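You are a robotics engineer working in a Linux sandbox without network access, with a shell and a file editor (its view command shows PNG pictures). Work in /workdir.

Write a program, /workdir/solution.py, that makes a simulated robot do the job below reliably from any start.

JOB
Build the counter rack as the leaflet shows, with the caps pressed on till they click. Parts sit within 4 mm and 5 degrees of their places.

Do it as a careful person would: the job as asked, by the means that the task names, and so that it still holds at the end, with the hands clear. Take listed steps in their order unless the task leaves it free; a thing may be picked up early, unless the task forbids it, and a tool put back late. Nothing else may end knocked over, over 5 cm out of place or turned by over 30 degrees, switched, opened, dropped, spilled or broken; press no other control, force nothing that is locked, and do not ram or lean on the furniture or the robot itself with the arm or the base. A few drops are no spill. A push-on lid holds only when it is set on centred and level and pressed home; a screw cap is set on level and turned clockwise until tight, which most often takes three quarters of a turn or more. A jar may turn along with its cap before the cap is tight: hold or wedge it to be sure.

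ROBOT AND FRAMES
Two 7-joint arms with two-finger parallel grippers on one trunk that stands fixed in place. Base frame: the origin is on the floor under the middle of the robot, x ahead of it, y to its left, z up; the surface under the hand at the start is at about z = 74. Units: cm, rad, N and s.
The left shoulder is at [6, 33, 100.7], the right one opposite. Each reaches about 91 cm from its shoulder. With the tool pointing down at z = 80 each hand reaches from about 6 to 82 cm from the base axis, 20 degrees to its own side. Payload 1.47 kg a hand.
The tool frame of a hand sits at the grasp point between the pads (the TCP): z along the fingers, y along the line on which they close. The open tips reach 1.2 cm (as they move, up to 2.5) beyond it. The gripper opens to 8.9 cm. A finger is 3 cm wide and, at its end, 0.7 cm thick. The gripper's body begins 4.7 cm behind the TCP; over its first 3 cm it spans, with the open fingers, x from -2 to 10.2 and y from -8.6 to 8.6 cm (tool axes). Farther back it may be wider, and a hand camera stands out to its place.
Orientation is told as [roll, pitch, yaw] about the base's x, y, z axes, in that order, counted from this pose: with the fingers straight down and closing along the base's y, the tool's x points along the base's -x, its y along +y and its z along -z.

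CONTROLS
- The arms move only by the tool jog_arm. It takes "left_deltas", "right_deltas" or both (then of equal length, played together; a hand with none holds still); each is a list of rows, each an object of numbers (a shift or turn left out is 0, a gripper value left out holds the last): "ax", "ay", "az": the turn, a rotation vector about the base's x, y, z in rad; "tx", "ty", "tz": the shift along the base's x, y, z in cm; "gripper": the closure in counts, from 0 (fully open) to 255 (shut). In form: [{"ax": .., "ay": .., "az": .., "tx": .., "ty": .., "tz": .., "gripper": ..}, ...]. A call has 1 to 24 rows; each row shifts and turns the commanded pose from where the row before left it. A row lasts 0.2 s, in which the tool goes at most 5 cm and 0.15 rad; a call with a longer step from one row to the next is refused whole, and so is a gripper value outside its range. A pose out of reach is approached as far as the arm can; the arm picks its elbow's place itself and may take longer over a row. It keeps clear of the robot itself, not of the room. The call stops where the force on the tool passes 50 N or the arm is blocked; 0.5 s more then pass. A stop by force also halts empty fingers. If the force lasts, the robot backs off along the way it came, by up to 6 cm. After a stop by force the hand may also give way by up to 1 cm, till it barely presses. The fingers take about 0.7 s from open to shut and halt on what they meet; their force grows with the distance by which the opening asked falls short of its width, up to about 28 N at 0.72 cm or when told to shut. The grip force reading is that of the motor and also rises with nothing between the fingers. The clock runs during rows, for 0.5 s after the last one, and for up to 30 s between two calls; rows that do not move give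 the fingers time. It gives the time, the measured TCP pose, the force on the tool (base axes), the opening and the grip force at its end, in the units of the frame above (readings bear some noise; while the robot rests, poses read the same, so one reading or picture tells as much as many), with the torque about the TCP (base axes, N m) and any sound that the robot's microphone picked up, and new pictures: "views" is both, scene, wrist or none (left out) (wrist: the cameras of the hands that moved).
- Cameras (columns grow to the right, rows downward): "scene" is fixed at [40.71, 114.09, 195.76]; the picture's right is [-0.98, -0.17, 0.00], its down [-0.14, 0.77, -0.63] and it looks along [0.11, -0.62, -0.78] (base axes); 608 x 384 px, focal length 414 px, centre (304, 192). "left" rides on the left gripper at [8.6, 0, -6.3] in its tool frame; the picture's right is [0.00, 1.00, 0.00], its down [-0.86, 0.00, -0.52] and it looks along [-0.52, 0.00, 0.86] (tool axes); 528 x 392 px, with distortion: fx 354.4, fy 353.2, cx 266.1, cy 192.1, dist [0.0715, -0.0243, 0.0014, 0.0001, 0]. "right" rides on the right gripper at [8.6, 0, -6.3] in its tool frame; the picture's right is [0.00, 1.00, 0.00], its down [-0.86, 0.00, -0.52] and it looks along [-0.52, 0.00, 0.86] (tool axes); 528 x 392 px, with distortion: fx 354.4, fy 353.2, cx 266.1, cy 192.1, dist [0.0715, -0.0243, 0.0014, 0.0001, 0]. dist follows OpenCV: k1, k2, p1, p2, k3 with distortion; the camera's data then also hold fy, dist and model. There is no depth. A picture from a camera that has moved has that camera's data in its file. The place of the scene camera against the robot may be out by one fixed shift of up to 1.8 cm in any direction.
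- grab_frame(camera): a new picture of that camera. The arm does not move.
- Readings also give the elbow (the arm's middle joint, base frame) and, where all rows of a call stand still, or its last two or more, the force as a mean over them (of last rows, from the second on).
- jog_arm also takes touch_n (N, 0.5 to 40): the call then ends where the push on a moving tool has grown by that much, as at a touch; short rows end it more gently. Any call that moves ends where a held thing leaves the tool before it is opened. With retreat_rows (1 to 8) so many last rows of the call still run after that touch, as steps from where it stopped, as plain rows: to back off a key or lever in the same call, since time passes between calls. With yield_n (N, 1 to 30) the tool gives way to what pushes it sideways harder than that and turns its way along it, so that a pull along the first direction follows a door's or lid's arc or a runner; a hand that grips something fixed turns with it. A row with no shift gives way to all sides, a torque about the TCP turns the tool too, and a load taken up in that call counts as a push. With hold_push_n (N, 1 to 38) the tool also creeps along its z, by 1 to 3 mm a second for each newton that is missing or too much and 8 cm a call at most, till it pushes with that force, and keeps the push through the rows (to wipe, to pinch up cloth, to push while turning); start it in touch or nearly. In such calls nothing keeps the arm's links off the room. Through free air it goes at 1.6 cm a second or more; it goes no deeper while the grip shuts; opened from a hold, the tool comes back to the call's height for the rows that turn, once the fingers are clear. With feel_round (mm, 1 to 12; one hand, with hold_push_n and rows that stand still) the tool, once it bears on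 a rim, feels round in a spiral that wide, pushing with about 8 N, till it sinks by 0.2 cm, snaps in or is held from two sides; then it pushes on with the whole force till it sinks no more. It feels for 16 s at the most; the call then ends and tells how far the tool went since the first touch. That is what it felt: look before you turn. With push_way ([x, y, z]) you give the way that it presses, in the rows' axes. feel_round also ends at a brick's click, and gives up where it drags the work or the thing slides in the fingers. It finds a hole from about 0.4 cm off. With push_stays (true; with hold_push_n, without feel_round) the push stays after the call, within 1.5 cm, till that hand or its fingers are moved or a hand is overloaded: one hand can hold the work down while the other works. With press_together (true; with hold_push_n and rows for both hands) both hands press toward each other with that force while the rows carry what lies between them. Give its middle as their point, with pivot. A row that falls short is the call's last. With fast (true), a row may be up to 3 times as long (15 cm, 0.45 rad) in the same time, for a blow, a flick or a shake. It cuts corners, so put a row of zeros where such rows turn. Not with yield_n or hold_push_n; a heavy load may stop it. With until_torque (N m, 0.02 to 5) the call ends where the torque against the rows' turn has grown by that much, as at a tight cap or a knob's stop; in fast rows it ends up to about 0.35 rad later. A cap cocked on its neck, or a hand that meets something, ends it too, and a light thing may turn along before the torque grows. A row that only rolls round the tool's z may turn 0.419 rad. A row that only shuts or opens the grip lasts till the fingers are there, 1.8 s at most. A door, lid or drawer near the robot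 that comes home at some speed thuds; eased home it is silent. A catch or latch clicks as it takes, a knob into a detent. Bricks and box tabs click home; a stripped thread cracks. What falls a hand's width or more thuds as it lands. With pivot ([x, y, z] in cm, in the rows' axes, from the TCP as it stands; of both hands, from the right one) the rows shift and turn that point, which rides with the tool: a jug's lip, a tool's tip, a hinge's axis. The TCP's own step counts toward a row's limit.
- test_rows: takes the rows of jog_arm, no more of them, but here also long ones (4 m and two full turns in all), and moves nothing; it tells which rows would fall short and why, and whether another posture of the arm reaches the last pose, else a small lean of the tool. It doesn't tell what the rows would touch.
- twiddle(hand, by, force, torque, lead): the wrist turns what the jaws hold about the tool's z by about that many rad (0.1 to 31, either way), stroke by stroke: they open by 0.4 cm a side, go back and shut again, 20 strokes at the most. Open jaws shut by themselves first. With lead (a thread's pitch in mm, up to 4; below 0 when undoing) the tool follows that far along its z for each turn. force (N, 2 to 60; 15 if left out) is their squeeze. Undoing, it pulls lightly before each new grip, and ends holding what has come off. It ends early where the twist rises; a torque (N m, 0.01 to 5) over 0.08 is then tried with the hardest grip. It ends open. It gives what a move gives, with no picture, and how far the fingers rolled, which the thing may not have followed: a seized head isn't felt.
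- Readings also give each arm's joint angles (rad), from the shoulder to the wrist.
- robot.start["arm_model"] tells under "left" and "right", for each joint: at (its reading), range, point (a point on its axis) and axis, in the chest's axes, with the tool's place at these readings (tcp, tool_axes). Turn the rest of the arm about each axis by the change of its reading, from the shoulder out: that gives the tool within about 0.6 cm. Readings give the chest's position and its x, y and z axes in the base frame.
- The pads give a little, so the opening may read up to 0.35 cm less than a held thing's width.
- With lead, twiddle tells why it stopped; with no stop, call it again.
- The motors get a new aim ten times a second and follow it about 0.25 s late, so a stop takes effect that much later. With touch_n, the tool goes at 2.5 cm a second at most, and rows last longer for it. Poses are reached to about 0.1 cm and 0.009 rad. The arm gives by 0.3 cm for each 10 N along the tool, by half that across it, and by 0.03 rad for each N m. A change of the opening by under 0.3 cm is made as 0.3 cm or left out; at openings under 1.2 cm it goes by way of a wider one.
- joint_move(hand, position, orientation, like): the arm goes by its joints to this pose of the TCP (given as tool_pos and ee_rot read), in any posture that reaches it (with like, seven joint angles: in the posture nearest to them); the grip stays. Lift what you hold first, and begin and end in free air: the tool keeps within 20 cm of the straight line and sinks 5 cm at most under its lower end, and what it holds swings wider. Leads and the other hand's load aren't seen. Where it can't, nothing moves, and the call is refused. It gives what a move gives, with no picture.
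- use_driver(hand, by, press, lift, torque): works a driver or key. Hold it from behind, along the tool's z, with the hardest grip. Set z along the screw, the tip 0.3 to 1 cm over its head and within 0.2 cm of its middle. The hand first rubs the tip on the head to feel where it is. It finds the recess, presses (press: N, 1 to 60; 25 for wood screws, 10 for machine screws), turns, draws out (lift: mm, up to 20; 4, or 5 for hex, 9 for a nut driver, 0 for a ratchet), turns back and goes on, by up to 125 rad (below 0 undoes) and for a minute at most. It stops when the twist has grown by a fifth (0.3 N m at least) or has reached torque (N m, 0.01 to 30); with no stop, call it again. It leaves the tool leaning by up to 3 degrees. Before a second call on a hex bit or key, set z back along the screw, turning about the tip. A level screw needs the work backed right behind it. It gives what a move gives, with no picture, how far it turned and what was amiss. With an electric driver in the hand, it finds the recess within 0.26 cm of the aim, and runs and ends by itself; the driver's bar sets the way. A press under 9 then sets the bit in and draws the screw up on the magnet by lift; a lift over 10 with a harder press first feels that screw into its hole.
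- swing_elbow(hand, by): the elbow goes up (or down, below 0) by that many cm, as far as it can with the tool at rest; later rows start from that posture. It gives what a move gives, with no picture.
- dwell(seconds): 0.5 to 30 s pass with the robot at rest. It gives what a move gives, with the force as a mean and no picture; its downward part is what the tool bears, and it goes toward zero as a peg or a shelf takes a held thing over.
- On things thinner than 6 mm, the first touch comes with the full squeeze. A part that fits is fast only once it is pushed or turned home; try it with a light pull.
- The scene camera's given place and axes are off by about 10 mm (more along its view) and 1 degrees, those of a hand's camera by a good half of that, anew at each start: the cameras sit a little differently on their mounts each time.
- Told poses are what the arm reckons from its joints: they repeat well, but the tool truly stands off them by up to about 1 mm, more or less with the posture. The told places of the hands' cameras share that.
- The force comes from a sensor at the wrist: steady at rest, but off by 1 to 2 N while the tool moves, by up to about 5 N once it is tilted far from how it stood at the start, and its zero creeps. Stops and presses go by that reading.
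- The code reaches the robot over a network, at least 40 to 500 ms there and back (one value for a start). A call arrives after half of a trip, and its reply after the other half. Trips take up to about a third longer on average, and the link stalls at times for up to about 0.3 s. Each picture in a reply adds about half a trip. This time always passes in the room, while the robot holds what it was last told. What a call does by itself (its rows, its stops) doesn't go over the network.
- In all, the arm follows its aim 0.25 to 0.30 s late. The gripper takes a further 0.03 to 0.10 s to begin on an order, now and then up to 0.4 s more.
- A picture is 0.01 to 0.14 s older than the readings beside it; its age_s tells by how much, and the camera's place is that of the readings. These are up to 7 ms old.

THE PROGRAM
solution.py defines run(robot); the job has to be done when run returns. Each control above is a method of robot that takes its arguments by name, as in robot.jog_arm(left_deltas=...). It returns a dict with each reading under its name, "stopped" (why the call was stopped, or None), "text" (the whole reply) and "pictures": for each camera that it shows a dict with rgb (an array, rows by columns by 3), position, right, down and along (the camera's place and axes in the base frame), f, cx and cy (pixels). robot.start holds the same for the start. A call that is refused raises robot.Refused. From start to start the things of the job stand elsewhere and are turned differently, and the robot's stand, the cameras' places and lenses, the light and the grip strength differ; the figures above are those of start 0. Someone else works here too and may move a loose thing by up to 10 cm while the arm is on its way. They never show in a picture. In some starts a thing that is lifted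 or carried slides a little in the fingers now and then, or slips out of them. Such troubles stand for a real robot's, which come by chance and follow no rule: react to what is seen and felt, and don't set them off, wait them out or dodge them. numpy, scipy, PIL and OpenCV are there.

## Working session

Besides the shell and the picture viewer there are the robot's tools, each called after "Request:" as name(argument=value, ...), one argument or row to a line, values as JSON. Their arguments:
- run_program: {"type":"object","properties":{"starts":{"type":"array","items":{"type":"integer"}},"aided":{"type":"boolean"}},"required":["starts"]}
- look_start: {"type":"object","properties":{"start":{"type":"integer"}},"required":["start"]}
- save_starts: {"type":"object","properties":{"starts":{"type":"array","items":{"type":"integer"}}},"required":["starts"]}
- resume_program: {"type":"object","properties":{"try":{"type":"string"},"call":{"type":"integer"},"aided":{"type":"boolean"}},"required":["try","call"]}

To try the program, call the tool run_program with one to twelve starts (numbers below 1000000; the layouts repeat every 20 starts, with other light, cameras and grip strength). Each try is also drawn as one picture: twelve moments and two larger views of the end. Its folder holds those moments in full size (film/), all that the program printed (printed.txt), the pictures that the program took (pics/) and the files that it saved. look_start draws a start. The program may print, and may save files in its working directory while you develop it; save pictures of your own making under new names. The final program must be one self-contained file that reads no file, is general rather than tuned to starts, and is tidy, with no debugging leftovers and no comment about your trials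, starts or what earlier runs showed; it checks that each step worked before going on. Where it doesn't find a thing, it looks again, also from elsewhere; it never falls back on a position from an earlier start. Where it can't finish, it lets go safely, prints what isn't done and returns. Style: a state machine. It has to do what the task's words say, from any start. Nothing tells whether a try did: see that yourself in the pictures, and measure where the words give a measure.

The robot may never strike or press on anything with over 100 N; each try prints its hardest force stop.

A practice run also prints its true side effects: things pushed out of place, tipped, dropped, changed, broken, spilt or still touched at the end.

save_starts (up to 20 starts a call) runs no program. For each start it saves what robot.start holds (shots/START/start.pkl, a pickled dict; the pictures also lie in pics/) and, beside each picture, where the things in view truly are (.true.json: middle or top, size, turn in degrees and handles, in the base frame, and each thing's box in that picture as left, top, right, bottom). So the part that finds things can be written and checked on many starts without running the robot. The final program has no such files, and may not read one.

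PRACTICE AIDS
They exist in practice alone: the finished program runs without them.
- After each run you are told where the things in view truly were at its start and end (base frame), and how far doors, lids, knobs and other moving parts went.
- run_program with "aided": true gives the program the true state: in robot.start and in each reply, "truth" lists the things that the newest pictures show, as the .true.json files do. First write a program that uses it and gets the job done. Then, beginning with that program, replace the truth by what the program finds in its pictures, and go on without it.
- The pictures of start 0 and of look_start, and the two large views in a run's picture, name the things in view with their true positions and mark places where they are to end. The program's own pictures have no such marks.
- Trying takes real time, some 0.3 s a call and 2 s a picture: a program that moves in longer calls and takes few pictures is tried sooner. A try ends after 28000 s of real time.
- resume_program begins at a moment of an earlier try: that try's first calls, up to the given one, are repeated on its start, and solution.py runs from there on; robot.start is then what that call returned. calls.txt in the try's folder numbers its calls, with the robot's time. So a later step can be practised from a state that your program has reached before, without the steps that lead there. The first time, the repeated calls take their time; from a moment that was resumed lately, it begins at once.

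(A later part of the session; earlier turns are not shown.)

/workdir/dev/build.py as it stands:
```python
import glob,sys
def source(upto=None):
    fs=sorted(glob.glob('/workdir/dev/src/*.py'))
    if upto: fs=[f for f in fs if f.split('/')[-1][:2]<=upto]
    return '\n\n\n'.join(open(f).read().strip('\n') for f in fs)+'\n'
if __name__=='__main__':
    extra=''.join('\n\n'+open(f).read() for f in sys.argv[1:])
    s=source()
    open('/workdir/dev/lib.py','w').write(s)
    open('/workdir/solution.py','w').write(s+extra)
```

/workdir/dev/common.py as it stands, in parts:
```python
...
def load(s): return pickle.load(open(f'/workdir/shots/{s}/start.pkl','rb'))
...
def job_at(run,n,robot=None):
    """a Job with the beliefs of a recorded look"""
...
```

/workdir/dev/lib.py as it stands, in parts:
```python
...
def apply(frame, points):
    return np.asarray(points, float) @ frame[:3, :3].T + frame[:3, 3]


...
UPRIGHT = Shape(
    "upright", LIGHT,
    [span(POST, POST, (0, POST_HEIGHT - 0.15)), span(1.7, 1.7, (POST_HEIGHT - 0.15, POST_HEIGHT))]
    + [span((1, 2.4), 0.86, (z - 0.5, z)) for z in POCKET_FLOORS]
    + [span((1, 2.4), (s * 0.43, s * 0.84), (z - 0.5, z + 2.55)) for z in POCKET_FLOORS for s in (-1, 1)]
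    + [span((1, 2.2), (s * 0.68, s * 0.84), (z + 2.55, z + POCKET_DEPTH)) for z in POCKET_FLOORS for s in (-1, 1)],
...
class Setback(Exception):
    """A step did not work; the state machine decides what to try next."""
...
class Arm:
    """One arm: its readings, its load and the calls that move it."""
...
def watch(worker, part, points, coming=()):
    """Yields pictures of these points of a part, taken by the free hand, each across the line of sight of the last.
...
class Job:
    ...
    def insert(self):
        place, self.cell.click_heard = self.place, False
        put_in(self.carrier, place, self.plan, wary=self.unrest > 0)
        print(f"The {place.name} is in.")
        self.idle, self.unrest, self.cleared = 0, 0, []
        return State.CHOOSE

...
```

```bash
cd /workdir; export OMP_NUM_THREADS=1 OPENBLAS_NUM_THREADS=1; cat dev/mock.py | head -120; (python3 dev/mock.py 0 1 2 3 4 5 6 7 8 9 > tmp/m0 2>&1 &  python3 dev/mock.py 10 11 12 13 14 15 16 17 18 19 > tmp/m1 2>&1 &) ; sleep 1
```

```text
"""planner-only run: perfect perception, kinematic robot.  mock.py [-v] [-dP] layouts"""
import sys,time,traceback,io,contextlib; sys.path.insert(0,'/workdir/dev')
from common import *; import lib as L; from lib import *
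np.set_printoptions(precision=2,suppress=True,linewidth=200)
V='-v' in sys.argv; DROP=float(next((a[2:] for a in sys.argv if a.startswith('-d')),0))
class R:
    class Refused(Exception): pass
    def __init__(s,n):
        s.start=load(n); s.st={k:v for k,v in s.start.items() if k!='pictures'}; s.hint=0; s.rng=np.random.default_rng(n); s.t=0; s.pics=0; s.moves=0
    def K(s,h): return s.job.cell.arms[h=='right'].kinematics
    def set(s,h,q):
        T=s.K(h).forward(q); s.st[h+'_joint angles']=q; s.st[h+'_tool_pos']=T[:3,3]; s.st[h+'_ee_rot']=Rotation.from_matrix(T[:3,:3]@TOOL_DOWN).as_euler('xyz')
    def reply(s,text=''): return dict(s.st,stopped=None,text=text)
    def joint_move(s,hand,position,orientation,like):
        s.t+=1.2+1.08*np.abs(np.array(like)-s.st[hand+"_joint angles"]).max(); s.moves+=1; s.set(hand,np.array(like))
        a=s.job.cell.arms[hand=='right']
        if a.load and s.rng.random()<DROP: s.st[hand+'_opening']=0.; s.lost.append((a.load.shape,np.array(position))); s.dropped.append(a.load); LOG.append('DROP')
        return s.reply()
    def jog_arm(s,left_deltas=None,right_deltas=None,**kw):
        h='left' if left_deltas else 'right'; rows=left_deltas or right_deltas; q=np.array(s.st[h+'_joint angles']); T=s.K(h).forward(q); s.t+=.7
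        for r in rows:
            d=np.array([r.get(k,0.) for k in ROW_KEYS]); T=pose(T[:3,3]+d[:3],turn(d[3:])@T[:3,:3]); s.t+=max(.2,norm(d[:3])/2.5)
            q,e=s.K(h).follow(q,T[None],6); q=q[0]
            if e[0]>.15 or s.K(h).slack(q)<0: LOG.append('SHORT%.1f'%e[0])
            if 'gripper' in r: s.st[h+'_opening']=s.hint if r['gripper']==255 else FULL_OPENING*(1-r['gripper']/255)
        s.set(h,q); return dict(s.reply('click' if 'hold_push_n' in kw else ''),stopped='touch' if s.st[h+'_opening']==0 and abs(sum(r.get('tz',0) for r in rows)+2)<.01 else None)
class Vw:
    def __init__(s,arm): s.frame=arm.tool@CAMERA
def look(arm): arm.cell.robot.pics+=1; return Vw(arm)
L.Arm.look=look
L.find_plinth=lambda cell,views: next(p for p in cell.robot.P if p.shape is PLINTH).frame
L.still_there=lambda *a: True
def stock(cell,views,hints=()):
    r=cell.robot; cell.parts+=[h for h in hints if h not in r.dropped]; cell.parts+=[p for p in r.P if p.shape is not PLINTH]; r.P=[]
    for sh,at in r.lost:
        rests=[sh.alike[k][:3,:3] for k in range(len(sh.alike))] if sh in (CAP,BEAM) else RESTS[sh][-3:]
        for k in range(500):
            Rr=turn(Z*r.rng.uniform(0,7))@rests[r.rng.integers(len(rests))]
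            c=at+r.rng.normal(0,3+k/20,3); c[0]=max(c[0],34)
            f=sh.resting(pose(c-Rr@sh.middle,Rr),TABLE)
            if body_gaps(f[None],solid(pose(),sh.hull),merged([solid(*p.blocker) for p in cell.parts]))[0]>.1: break
        cell.parts.append(Part(sh,f)); LOG.append(str(cell.parts[-1].centre[:2].round())+str(f[2,:3].round()))
    r.lost=[]
L.take_stock=stock; L.adjust=lambda *a,**k: None
L.sight_rack=lambda *a: []
for n in ('sight_loose','sight_load','sight_seated'): setattr(L,n,lambda *a,**k: 0)
ow=L.watch
def watch(*a,**k):
    n=0
    for v in ow(*a,**k): n+=1; yield v
    LOG.append('V%d'%n)
L.watch=watch
g=L.grasp
def grasp(arm,part,tool,width,*a): arm.cell.robot.hint=width; return g(arm,part,tool,width,*a)
L.grasp=grasp
def tag(name,f):
    o=getattr(L,name)
    def w(*a,**k):
        LOG.append(f(*a,**k))
        if V: print(LOG[-1],file=sys.stderr)
        return o(*a,**k)
    setattr(L,name,w)
tag('take_up',lambda p:'|%s%s%.0f'%(p.part.shape.name[0],p.arm.name[0].upper(),p.cost)); tag('press_home',lambda pl,p:(setattr(p.arm.cell.robot,'hint',0),'P%s%.0f'%(p.arm.name[0].upper(),np.degrees(np.arcsin(p.offset[2,0]))))[1]); tag('hand_over',lambda *a:'H'); tag('put_in',lambda a,p,pl,**k:'S' if isinstance(p,Spot) else 'i%.0f'%pl.cost+('^%.1f'%pl.drop if pl.drop else ''))
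for s in [int(a) for a in sys.argv[1:] if a[0]!='-']:
    LOG=[]; r=R(s); r.P=found_parts(s); r.lost=[]; r.dropped=[]; t=time.time(); r.job=Job(r); out=io.StringIO()
    try:
        with contextlib.redirect_stdout(out): r.job.run()
    except Exception: traceback.print_exc()
    msgs=[l for l in out.getvalue().split('\n') if l and not l.endswith('is in.') and not l.endswith('has clicked.') and 'slipped' not in l]
    print(s,'cpu %.0fs robot %.0fs pics %d moves %d'%(time.time()-t,r.t,r.pics,r.moves),''.join(x if x[0] in '|HSi' else ' '+x+' ' for x in LOG),msgs[:6],msgs[6:][-1:],flush=True)
```

```bash
cd /workdir; export OMP_NUM_THREADS=1 OPENBLAS_NUM_THREADS=1; cat > tmp/e1.py <<'E'
import sys; sys.path.insert(0,'/workdir/dev')
from common import *; import lib as L; from lib import *
j=job_at('021_start39',81); arm=j.carrier
for d in ((0,-200,0),(0,200,0),(40,-75,0),(40,75,0)):
    pts=apply(arm.load.frame,UPRIGHT.corners[:8])+np.array(d,float)
    L.Arm.travel=lambda *a: (_ for _ in ()).throw(Setback())
    print(list(watch(arm,arm.load,pts)))
E
python3 tmp/e1.py; cat dev/src/66_routes.py
```

```text
[]
[]
[]
[]
# --------------------------------------------------------------------------------------
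# Choosing arms and grasps
# --------------------------------------------------------------------------------------

LEAST_GAP, HOVER, LIFT = 0.22, 8.0, 4.5
HANDOVER_COST, SET_DOWN_COST = 4.0, 25.0


def sweep(paths, anchor):
    """The poses along the paths, at most 3 cm apart, beginning with the anchor."""
    yield paths[:, anchor]
    for a, b in itertools.pairwise(paths.swapaxes(0, 1)):
        shift = b[:, :3, 3] - a[:, :3, 3]
        count = math.ceil(norm(shift).max() / 3.0)
        for k in range(count):
            yield shifted(a, shift * k / count)
    yield paths[:, -1]


def judge(arm, space, paths, widths, anchor, daring=0.0):
    """Cost and first posture for each path of the hand, with fingers set for things of these widths.

    At a high cost, the hand may come closer to things than it should by as much as daring.
    """
    kinematics = arm.kinematics
    wrists = backed(paths[:, anchor], -kinematics.wrist_in_tool[2])[:, :3, 3]
    reach = kinematics.upper + kinematics.fore + norm(kinematics.wrist_in_tool[:2])
    gaps = np.where(norm(wrists - kinematics.shoulder) < reach, FAR, -FAR)
    for width in np.unique(widths[gaps > 0]):
        hand, group = hand_solid(width, width + FINGER_ROOM), np.nonzero((widths == width) & (gaps > 0))[0]
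        for tools in sweep(paths[group], anchor):
            alive = gaps[group] > LEAST_GAP - daring
            apart = np.where(table_gaps(tools[alive], hand) > LEAST_GAP, FAR, -FAR)
            apart[apart > 0] = body_gaps(tools[alive][apart > 0], hand, space.things)
            gaps[group[alive]] = np.minimum(gaps[group[alive]], apart)
    costs, joints = reach_along(space, paths, hand_solid(4.0), arm.joints, gaps > LEAST_GAP - daring, anchor)
    return Reach(costs + 1.5 * (1 - ramp(gaps, LEAST_GAP, 1.5)) + 60 * np.maximum(LEAST_GAP - gaps, 0), joints)


def picking(arm, space, part, tools, widths, daring):
    """Cost and first posture for taking the part with each grasp; space does not hold the part."""
    at = part.frame @ tools
    lifted = body_gaps(np.array([raised(part.frame, h) for h in (0.0, 1.5, 3.0, LIFT)]), solid(pose(), part.shape.hull), space.things)
    blocked = np.inf if lifted.min() < min(0.0, lifted[0]) - 0.3 else 0.0
    costs, joints = judge(arm, space, np.stack([backed(at, HOVER), at, raised(at, LIFT)], 1), widths, 1, daring)
    return Reach(costs + blocked, joints)


def least_drops(space, place, goals, tools, widths):
    """How far over its seat the part has to be let go, for the fingers to keep off what is below."""
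    gaps, seated = np.zeros((len(place.drops), len(tools))), goals @ tools
    for (k, drop), width in itertools.product(enumerate(place.drops if len(place.drops) > 1 else ()), np.unique(widths)):
        gaps[k, widths == width] = space.hand_gaps(raised(seated[widths == width], drop), hand_solid(width, width + FINGER_ROOM))
    return np.array(place.drops)[np.argmax(gaps >= np.minimum(LEAST_GAP + 0.1, gaps[-1] - 0.02), 0)]


def way_out(place, seated):
    """The hand's poses after it has let go."""
    back = backed(seated, place.draw_back)
    return [back, shifted(back, np.maximum(place.rise_to - back[..., 2:3, 3], 0.0) * Z)]


def placing(arm, space, place, goals, tools, widths):
    """Cost and first posture for bringing the part to each goal with the grasp that goes with it."""
    ways = np.array([[step.frame for step in place.way_in(goal)] for goal in goals.reshape(-1, 4, 4)]) @ tools[:, None]
    drops = least_drops(space, place, goals, tools, widths)
    seated = shifted(goals @ tools, drops[:, None] * Z)
    paths = np.concatenate([ways, np.stack([seated, *way_out(place, seated)], 1)], 1)
    costs, joints = judge(arm, space, paths, widths, ways.shape[1])
    return Reach(costs + 1.5 * drops, joints)


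def passed_on(crowded, costs):
    """For each giver's grasp, the cost of going on by way of each taker's grasp."""
    return HANDOVER_COST + crowded + costs.astype(np.float32)


def onward_costs(cell, place):
    """For each arm and grasp, the cost of getting from there into the place, by up to two handovers."""
    shape, grasps, loads = place.shape, grasps_of(place.shape), [arm.load for arm in cell.arms]
    direct = {}
    for arm in cell.arms:
        square, costs = ~grasps.askew, np.full(len(grasps.tools), np.inf)
        costs[square] = placing(arm, cell.space(arm, loads, postures=()), place, place.goal(),
                                grasps.tools[square], grasps.widths[square]).costs
        direct[arm] = costs[twins_of(shape)].min(0)
    onward = direct
    for _ in range(2 if shape in (UPRIGHT, BEAM) else 0):
        onward = {arm: np.minimum(direct[arm], passed_on(crowding_of(shape), taking_costs(shape, onward[arm.other])).min(1))
                  for arm in cell.arms}
    return onward


def taking_costs(shape, onward):
    grasps = grasps_of(shape)
    return np.where(grasps.askew, np.inf, grasps.costs + onward)


def set_down_costs(shape):
    """Cost of going on by way of the table; it is least for grasps from the part's upper side."""
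    return SET_DOWN_COST + 2.0 * (1 + grasps_of(shape).tools[:, 2, 2]) * (shape is not UPRIGHT)


Pick = namedtuple("Pick", "cost arm part tool width joints")


def best_pick(cell, part, onward=None, without=(), extra=(), unrest=0.0):
    """The cheapest way to take up a part, counting what has to follow. Unrest makes the choice freer and bolder."""
    grasps, picks, daring = grasps_of(part.shape), [], min(0.15 * unrest, 0.6)
    usable = ~grasps.askew | (part.frame[2, 2] > 0.99)
    for arm in cell.arms:
        costs, joints = np.full(len(usable), np.inf), np.zeros((len(usable), 7))
        space = cell.space(arm, [part, *without], extra, postures=())
        costs[usable], joints[usable] = picking(arm, space, part, grasps.tools[usable], grasps.widths[usable], daring)
        costs += grasps.costs + np.minimum(set_down_costs(part.shape), onward[arm] if onward else np.inf)
        best = np.argmin(costs + unrest * cell.random.random(len(costs)))
        picks.append(Pick(costs[best], arm, part, grasps.tools[best], grasps.widths[best], joints[best]))
    return min(picks, key=lambda pick: pick.cost)


def obstructions(cell, part, others):
    """Those of the other parts that have to go before this one can be taken up, and the room that this will need."""
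    pick = best_pick(cell, part, None, others)
    if not np.isfinite(pick.cost):
        return [], []
    for other in sorted(others, key=lambda other: -norm(other.centre - part.centre)):
        fewer = [each for each in others if each is not other]
        if np.isfinite((without_it := best_pick(cell, part, None, fewer)).cost):
            others, pick = fewer, without_it
    frames = pick.arm.kinematics.frames(np.array(postures_along(pick.arm, pick.joints, [part.frame @ pick.tool])))
    return others, [solid(tool, hand_boxes(FULL_OPENING)) for tool in frames[2]] + [
        solid(pose(), link_cubes(balls, 1.1)) for balls in link_balls(*frames)]


def plan_meeting(giver, tool, width):
    """Postures in which the giver shows its load and the other hand hovers before this grasp on it."""
    cell, taker, part = giver.cell, giver.other, giver.load
    own = inverse(giver.grip)
    rotations = Rotation.random(2500, cell.random).as_matrix()
    across = unit(rotations @ (backed(own, 24.0) - backed(tool, 24.0))[:3, 3]) * giver.side
    forward = rotations @ (own[:3, 2] + tool[:3, 2])
    rotations = rotations[(across[:, 1] > 0.6) & (forward[:, 0] > -0.3) & (forward[:, 2] < 0.5)]
    centres = cell.random.uniform((42, -14, 88), (58, 14, 114), (len(rotations), 3))
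    frames = pose(centres - rotations @ part.shape.middle, rotations)
    spaces = [cell.space(arm, [part], postures=()) for arm in (giver, taker)]
    frames = frames[spaces[0].hand_gaps(frames, solid(pose(), part.shape.hull)) > 3.0]
    if not len(frames):
        return None
    paths = (np.stack([frames @ own, backed(frames @ own, HOVER)], 1), np.stack([backed(frames @ tool, HOVER), frames @ tool], 1))
    giving = judge(giver, spaces[0], paths[0], np.full(len(frames), giver.opening + 2.0), 0)
    taking = judge(taker, spaces[1], paths[1], np.full(len(frames), width + 2.0), 1)
    costs = giving.costs + taking.costs + 0.04 * (frames[:, :3, :3] @ part.shape.middle + frames[:, :3, 3])[:, 2]
    for k in np.argsort(costs)[:min(20, np.isfinite(costs).sum())]:
        giver_ends, taker_ends = (np.vstack([reach.joints[k], arm.kinematics.follow(reach.joints[k], path[k, 1:], 4)[0]])
                                  for arm, reach, path in zip((giver, taker), (giving, taking), paths))
        if cell.space(taker, [part], postures=giver_ends).gaps(taker_ends, hand_solid(width + 2.0)).min() > 0.8:
            return giving.joints[k], taking.joints[k]
    return None


Plan = namedtuple("Plan", "cost joints symmetry drop")


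def plan_placing(arm, places):
    """For each of these places of one kind, the best way to put the load there with the grip as it is."""
    place, symmetry = places[0], np.array(arm.load.shape.symmetry)
    space = arm.cell.space(arm, postures=())
    goals = np.repeat([place.goal() for place in places], len(symmetry), 0)
    tools = np.tile(symmetry @ inverse(arm.grip), (len(places), 1, 1))
    widths = np.full(len(tools), arm.opening)
    reach, drops = placing(arm, space, place, goals, tools, widths), least_drops(space, place, goals, tools, widths)
    best = reach.costs.reshape(len(places), -1).argmin(1)
    return [Plan(reach.costs[k], reach.joints[k], symmetry[choice], drops[k])
            for choice, k in zip(best, best + len(symmetry) * np.arange(len(places)))]


Handover = namedtuple("Handover", "cost tool width postures")


def plan_handover(giver, onward, limit, unrest):
    """The best handover that costs less than the limit, or None."""
    shape, grasps = giver.load.shape, grasps_of(giver.load.shape)
    costs = passed_on(crowding(inverse(giver.grip)[None], grasps.tools)[0], taking_costs(shape, onward[giver.other]))
    costs = costs + unrest * giver.cell.random.random(len(costs))
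    for k in np.argsort(costs)[:12]:
        postures = costs[k] < limit and plan_meeting(giver, grasps.tools[k], grasps.widths[k])
        if postures:
            return Handover(costs[k], grasps.tools[k], grasps.widths[k], postures)
    return None


TIP_CORNER, TIP_RADIUS = np.array([0.9, 0.0, 1.82]), 0.6
Press = namedtuple("Press", "cost arm offset joints")


def plan_press(cell, cap, unrest):
    """The best way to bear on the middle of a cap with shut finger tips: flat, or leaning, on one corner."""
    leans, yaws = np.array(list(itertools.product((0, -25, 25, -45, 45, -65, 65), range(0, 360, 15)))).T
    rotations = turn(np.outer(yaws * DEG, Z)) @ turn(np.outer(leans * DEG, Y)) @ TOOL_DOWN
    corners = TIP_CORNER * np.stack([-np.sign(leans), *np.ones((2, len(leans)))], 1)
    offsets = pose((CAP_HEIGHT + TIP_RADIUS) * Z - np.einsum("nij,nj->ni", rotations, corners), rotations)
    over, presses = raised(shifted(offsets, cap.frame[:3, 3]), 1.2), []
    for arm in cell.arms:
        costs, joints = judge(arm, cell.space(arm, [cap], postures=()), np.stack([backed(over, 5.0), over], 1), np.zeros(len(over)), 1)
        costs = costs + 0.12 * np.abs(leans) + 2 * unrest * cell.random.random(len(costs))
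        best = np.argmin(costs)
        presses.append(Press(costs[best], arm, offsets[best], joints[best]))
    return min(presses, key=lambda press: press.cost)


RESTS = {UPRIGHT: [np.eye(3), *quarter_turns((X, [1, 3]), (Y, [3]))], BEAM: [np.eye(3), *quarter_turns((X, [1, 3, 2]))],
         DECK: [np.eye(3)], CAP: [np.eye(3), *quarter_turns((X, [1, 2]))]}


def plan_set_down(arm, rack=(), onward=None, reserved=()):
    """A free spot for the load, outside the reserved room, from which it is easily taken up again once the rack stands."""
    cell, shape, options = arm.cell, arm.load.shape, []
    things = merged([cell.space(arm, extra=rack, postures=()).things, *reserved])
    for number, rest in enumerate(RESTS[shape]):
        places = cell.random.uniform((36, -54, 0, -math.pi), (62, 54, 0, math.pi), (1500, 4))
        frames = pose(places[:, :3], turn(np.outer(places[:, 3], Z))) @ shape.resting(pose(-rest @ shape.middle, rest), TABLE)
        gaps = body_gaps(frames, solid(pose(), grown(shape.hull, 1.5)), things)
        inland = (frames[:, 0, :3] @ shape.corners.T).min(1) + frames[:, 0, 3] > 34
        chosen = np.argsort(-gaps - cell.random.random(len(gaps)))
        chosen = chosen[inland[chosen] & (gaps[chosen] > 0)][:80]
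        if not len(chosen):
            continue
        spots = [Spot(shape, frame) for frame in frames[chosen]]
        plans = plan_placing(arm, spots)
        costs = np.array([plan.cost for plan in plans]) + 0.5 * (FAR - gaps[chosen])
        for k in np.argsort(costs)[:min(3, np.isfinite(costs).sum())]:
            again = best_pick(cell, Part(shape, spots[k].rest), onward, [arm.load], rack).cost
            options.append((costs[k] + again + (3.0 if number and not onward else 0.0), spots[k], plans[k]))
    cost, spot, plan = min(options, key=lambda option: option[0], default=(np.inf, None, None))
    if not np.isfinite(cost):
        raise Setback(f"there is no spot to set the {shape.name} down")
    return spot, plan
```

```bash
cd /workdir; sleep 560; cat tmp/m0 tmp/m1 | cut -c1-420
```

```text
0 cpu 62s robot 1076s pics 126 moves 338 |uL3i1|uL2i2|uL6i2|uL10Hi1|bR12Hi6^1.2|bR4i1|dR4i2|bR9Hi2|bR3i1|dL5i1|cL4i3 PL25 |cR4i3 PR25 |cL3i2 PL0 |cL4i3 PR0  ['The rack is built.'] []
1 cpu 62s robot 1043s pics 126 moves 320 |cL32S|uL2i1|uL6i1|uL3i1|uL9Hi1|bL13Hi5^1.2|bR4i1|dR4i1|bR5i2|bR2i1|dL5i1|cL3i2 PL25 |cR4i3 PR25 |cL3i2 PL0 |cR3i2 PR0  ['The rack is built.'] []
2 cpu 66s robot 1091s pics 123 moves 359 |cL29S|uL3i1|uL4i2|uL3i1|uL8Hi2|bL6i3|bR3i2|dR4i2|bR5i3|bR2i1|dL5i1|cL3i2 PL25 |cR4i3 PR25 |cL3i2 PL0 |cL3i2 PR0  ['The rack is built.'] []
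3 cpu 70s robot 1218s pics 132 moves 398 |uL27S|cL29S|uL3i2|uR4i2|uL3i2|uL8Hi2|bR13Hi5^1.2|bR3i2|dR4i2|bR10Hi3|bR3i1|dL8i2|cL4i2 PL25 |cR5i3 PR25 |cL4i2 PL0 |cL4i2 PR0  ['The rack is built.'] []
4 cpu 63s robot 966s pics 120 moves 294 |cR28S|uL3i1|uR3i1|uR2i1|uL4i2|bR6i3|bR4i1|dR3i1|bR4i2|bR3i1|dL9i1|cL3i2 PL-25 |cR4i3 PR25 |cR3i2 PR0 |cR4i2 PR0  ['The rack is built.'] []
5 cpu 56s robot 1056s pics 123 moves 342 |uL3i2|uL5i2|uL3i1|uL8Hi1|bR13Hi6^1.2|bR2i2|dR4i2|bR6i2|bR3i1|dL5i2|cL4i2 PL-25 |cR4i2 PR25 |cL3i2 PL0 |cL4i2 PR0  ['The rack is built.'] []
6 cpu 65s robot 1163s pics 129 moves 382 |uL3i1|uL9Hi1|uL4i2|uL8Hi1|bR13Hi6^1.2|bR6i1|dR5i2|bR14Hi2|bR2i1|dL5i1|cL3i2 PL25 |cR3i2 PR25 |cL3i2 PL0 |cL3i2 PR0  ['The rack is built.'] []
7 cpu 64s robot 1026s pics 120 moves 330 |cR29S|uL5i2|uR4i1|uL4i1|uL6i1|bR6i4|bR4i1|dR3i1|bR4i2|bR5i1|dR5i2|cR3i3 PR25 |cR3i2 PR25 |cR3i2 PR0 |cR4i2 PR0  ['The rack is built.'] []
8 cpu 60s robot 1011s pics 120 moves 308 |cL30S|uL4i2|uL5i1|uL3i1|uL3i1|bR6i3|bR3i1|dR4i1|bR4i2|bR3i1|dR5i2|cR4i3 PL25 |cR4i2 PR25 |cR3i2 PL0 |cR3i2 PR0  ['The rack is built.'] []
10 cpu 64s robot 1090s pics 123 moves 374 |uL3i1|uL3i1|uL2i1|uL8Hi2|bR13Hi6^1.2|bR2i1|dR4i2|bR4i2|bR3i1|dL8i3|cL3i2 PL25 |cR4i2 PR25 |cL3i2 PL0 |cL4i3 PR0  ['The rack is built.'] []
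11 cpu 63s robot 1031s pics 120 moves 341 |uL3i1|uR2i1|uL2i1|uL8Hi1|bL5i3|bR4i1|dR3i1|bR5i4|bR2i1|dL6i2|cL3i2 PL25 |cR4i3 PR25 |cL3i2 PL0 |cL3i2 PR0  ['The rack is built.'] []
12 cpu 51s robot 962s pics 123 moves 277 |uL4i1|uL3i2|uL4i1|uL4i1|bR14Hi6^1.2|bR6i3|dR6i3|bR10Hi2|bR5i2|dL6i1|cL3i2 PL25 |cR4i3 PR25 |cL3i2 PL0 |cL3i2 PL-25  ['The rack is built.'] []
13 cpu 61s robot 987s pics 117 moves 321 |uL3i1|uL6i5|uL3i1|uL3i1|bR5i3|bR3i1|dR3i1|bR3i1|bR2i1|dL6i2|cL4i2 PL-25 |cR4i2 PR25 |cR3i2 PL0 |cR4i2 PR0  ['The rack is built.'] []
14 cpu 58s robot 1083s pics 123 moves 369 |uL3i1|uR5i2|uL2i1|uL9Hi2|bR14Hi5^1.2|bR3i1|dR4i2|bR5i3|bR4i1|dL5i1|cL3i2 PL25 |cR3i2 PR25 |cL3i2 PL0 |cR3i2 PR0  ['The rack is built.'] []
15 cpu 67s robot 1079s pics 126 moves 350 |uL3i1|uL6i3|uL8Hi1|uL10Hi2|bR12Hi5^1.2|bR3i1|dR4i1|bR6i3|bR2i1|dL5i2|cL3i2 PL-25 |cR4i3 PR25 |cL3i2 PL0 |cL4i2 PR0  ['The rack is built.'] []
16 cpu 67s robot 1084s pics 126 moves 354 |cR29S|uL2i1|uL2i1|uL3i2|uL9Hi2|bL13Hi5^1.2|bR4i1|dR4i2|bR5i2|bR4i1|dL5i1|cL3i2 PL-25 |cR5i3 PR25 |cL3i2 PL0 |cR3i2 PR0  ['The rack is built.'] []
17 cpu 63s robot 1209s pics 129 moves 397 |cR29S|uL3i2|uL6i5|uL4i1|uL7Hi1|bR12Hi6^1.2|bR3i1|dR4i2|bR10Hi3|bR6i1|dL9i1|cL3i3 PL25 |cR5i3 PR25 |cR4i2 PL0 |cR4i2 PR0  ['The rack is built.'] []
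```

```bash
cd /workdir; sleep 100; cat tmp/m0 tmp/m1 | grep -E '^(9|18|19) ' | cut -c1-420; cat dev/cap_time.py; sed -i 's/2300/3000/' dev/cap_time.py; python3 dev/build.py dev/log.py dev/cap_time.py; pgrep -f mock.py
```

```text
9 cpu 49s robot 939s pics 117 moves 290 |uL3i1|uL2i2|uL2i1|uL4i2|bL8i3|bR5i1|dR4i2|bL5i2|bR3i1|dL6i2|cL3i2 PL25 |cL4i2 PL25 |cL3i2 PL0 |cL4i2 PL0  ['The rack is built.'] []
18 cpu 102s robot 1183s pics 142 moves 411 |bR30S|uL3i2|uL3i2|uL3i1|uL9Hi2|bL12Hi5^1.2 V0 |bL2i1|dL4i2|bR5i3|bR2i1|dR3i1|cL4i2 PL25 |cR3i2 PR25 |cR4i2 PL0 |cL6i2 PR0  ['INSERT: the beam does not sit right as the lower far beam', 'The rack is built.'] []
19 cpu 52s robot 1021s pics 120 moves 335 |cL28S|uL2i2|uL3i2|uL3i1|uL3i2|bL6i3|bR3i2|dR5i1|bR5i2|bR8i4^1.2|dL5i1|cL3i2 PL25 |cR4i2 PR25 |cL3i2 PL0 |cR3i2 PR0  ['The rack is built.'] []
_LIMIT = 2300
_cc = Cell.call
def _capped(self, control, **kw):
    if _NOW["t"] > _LIMIT: raise RuntimeError("time cap")
    return _cc(self, control, **kw)
Cell.call = _capped
```

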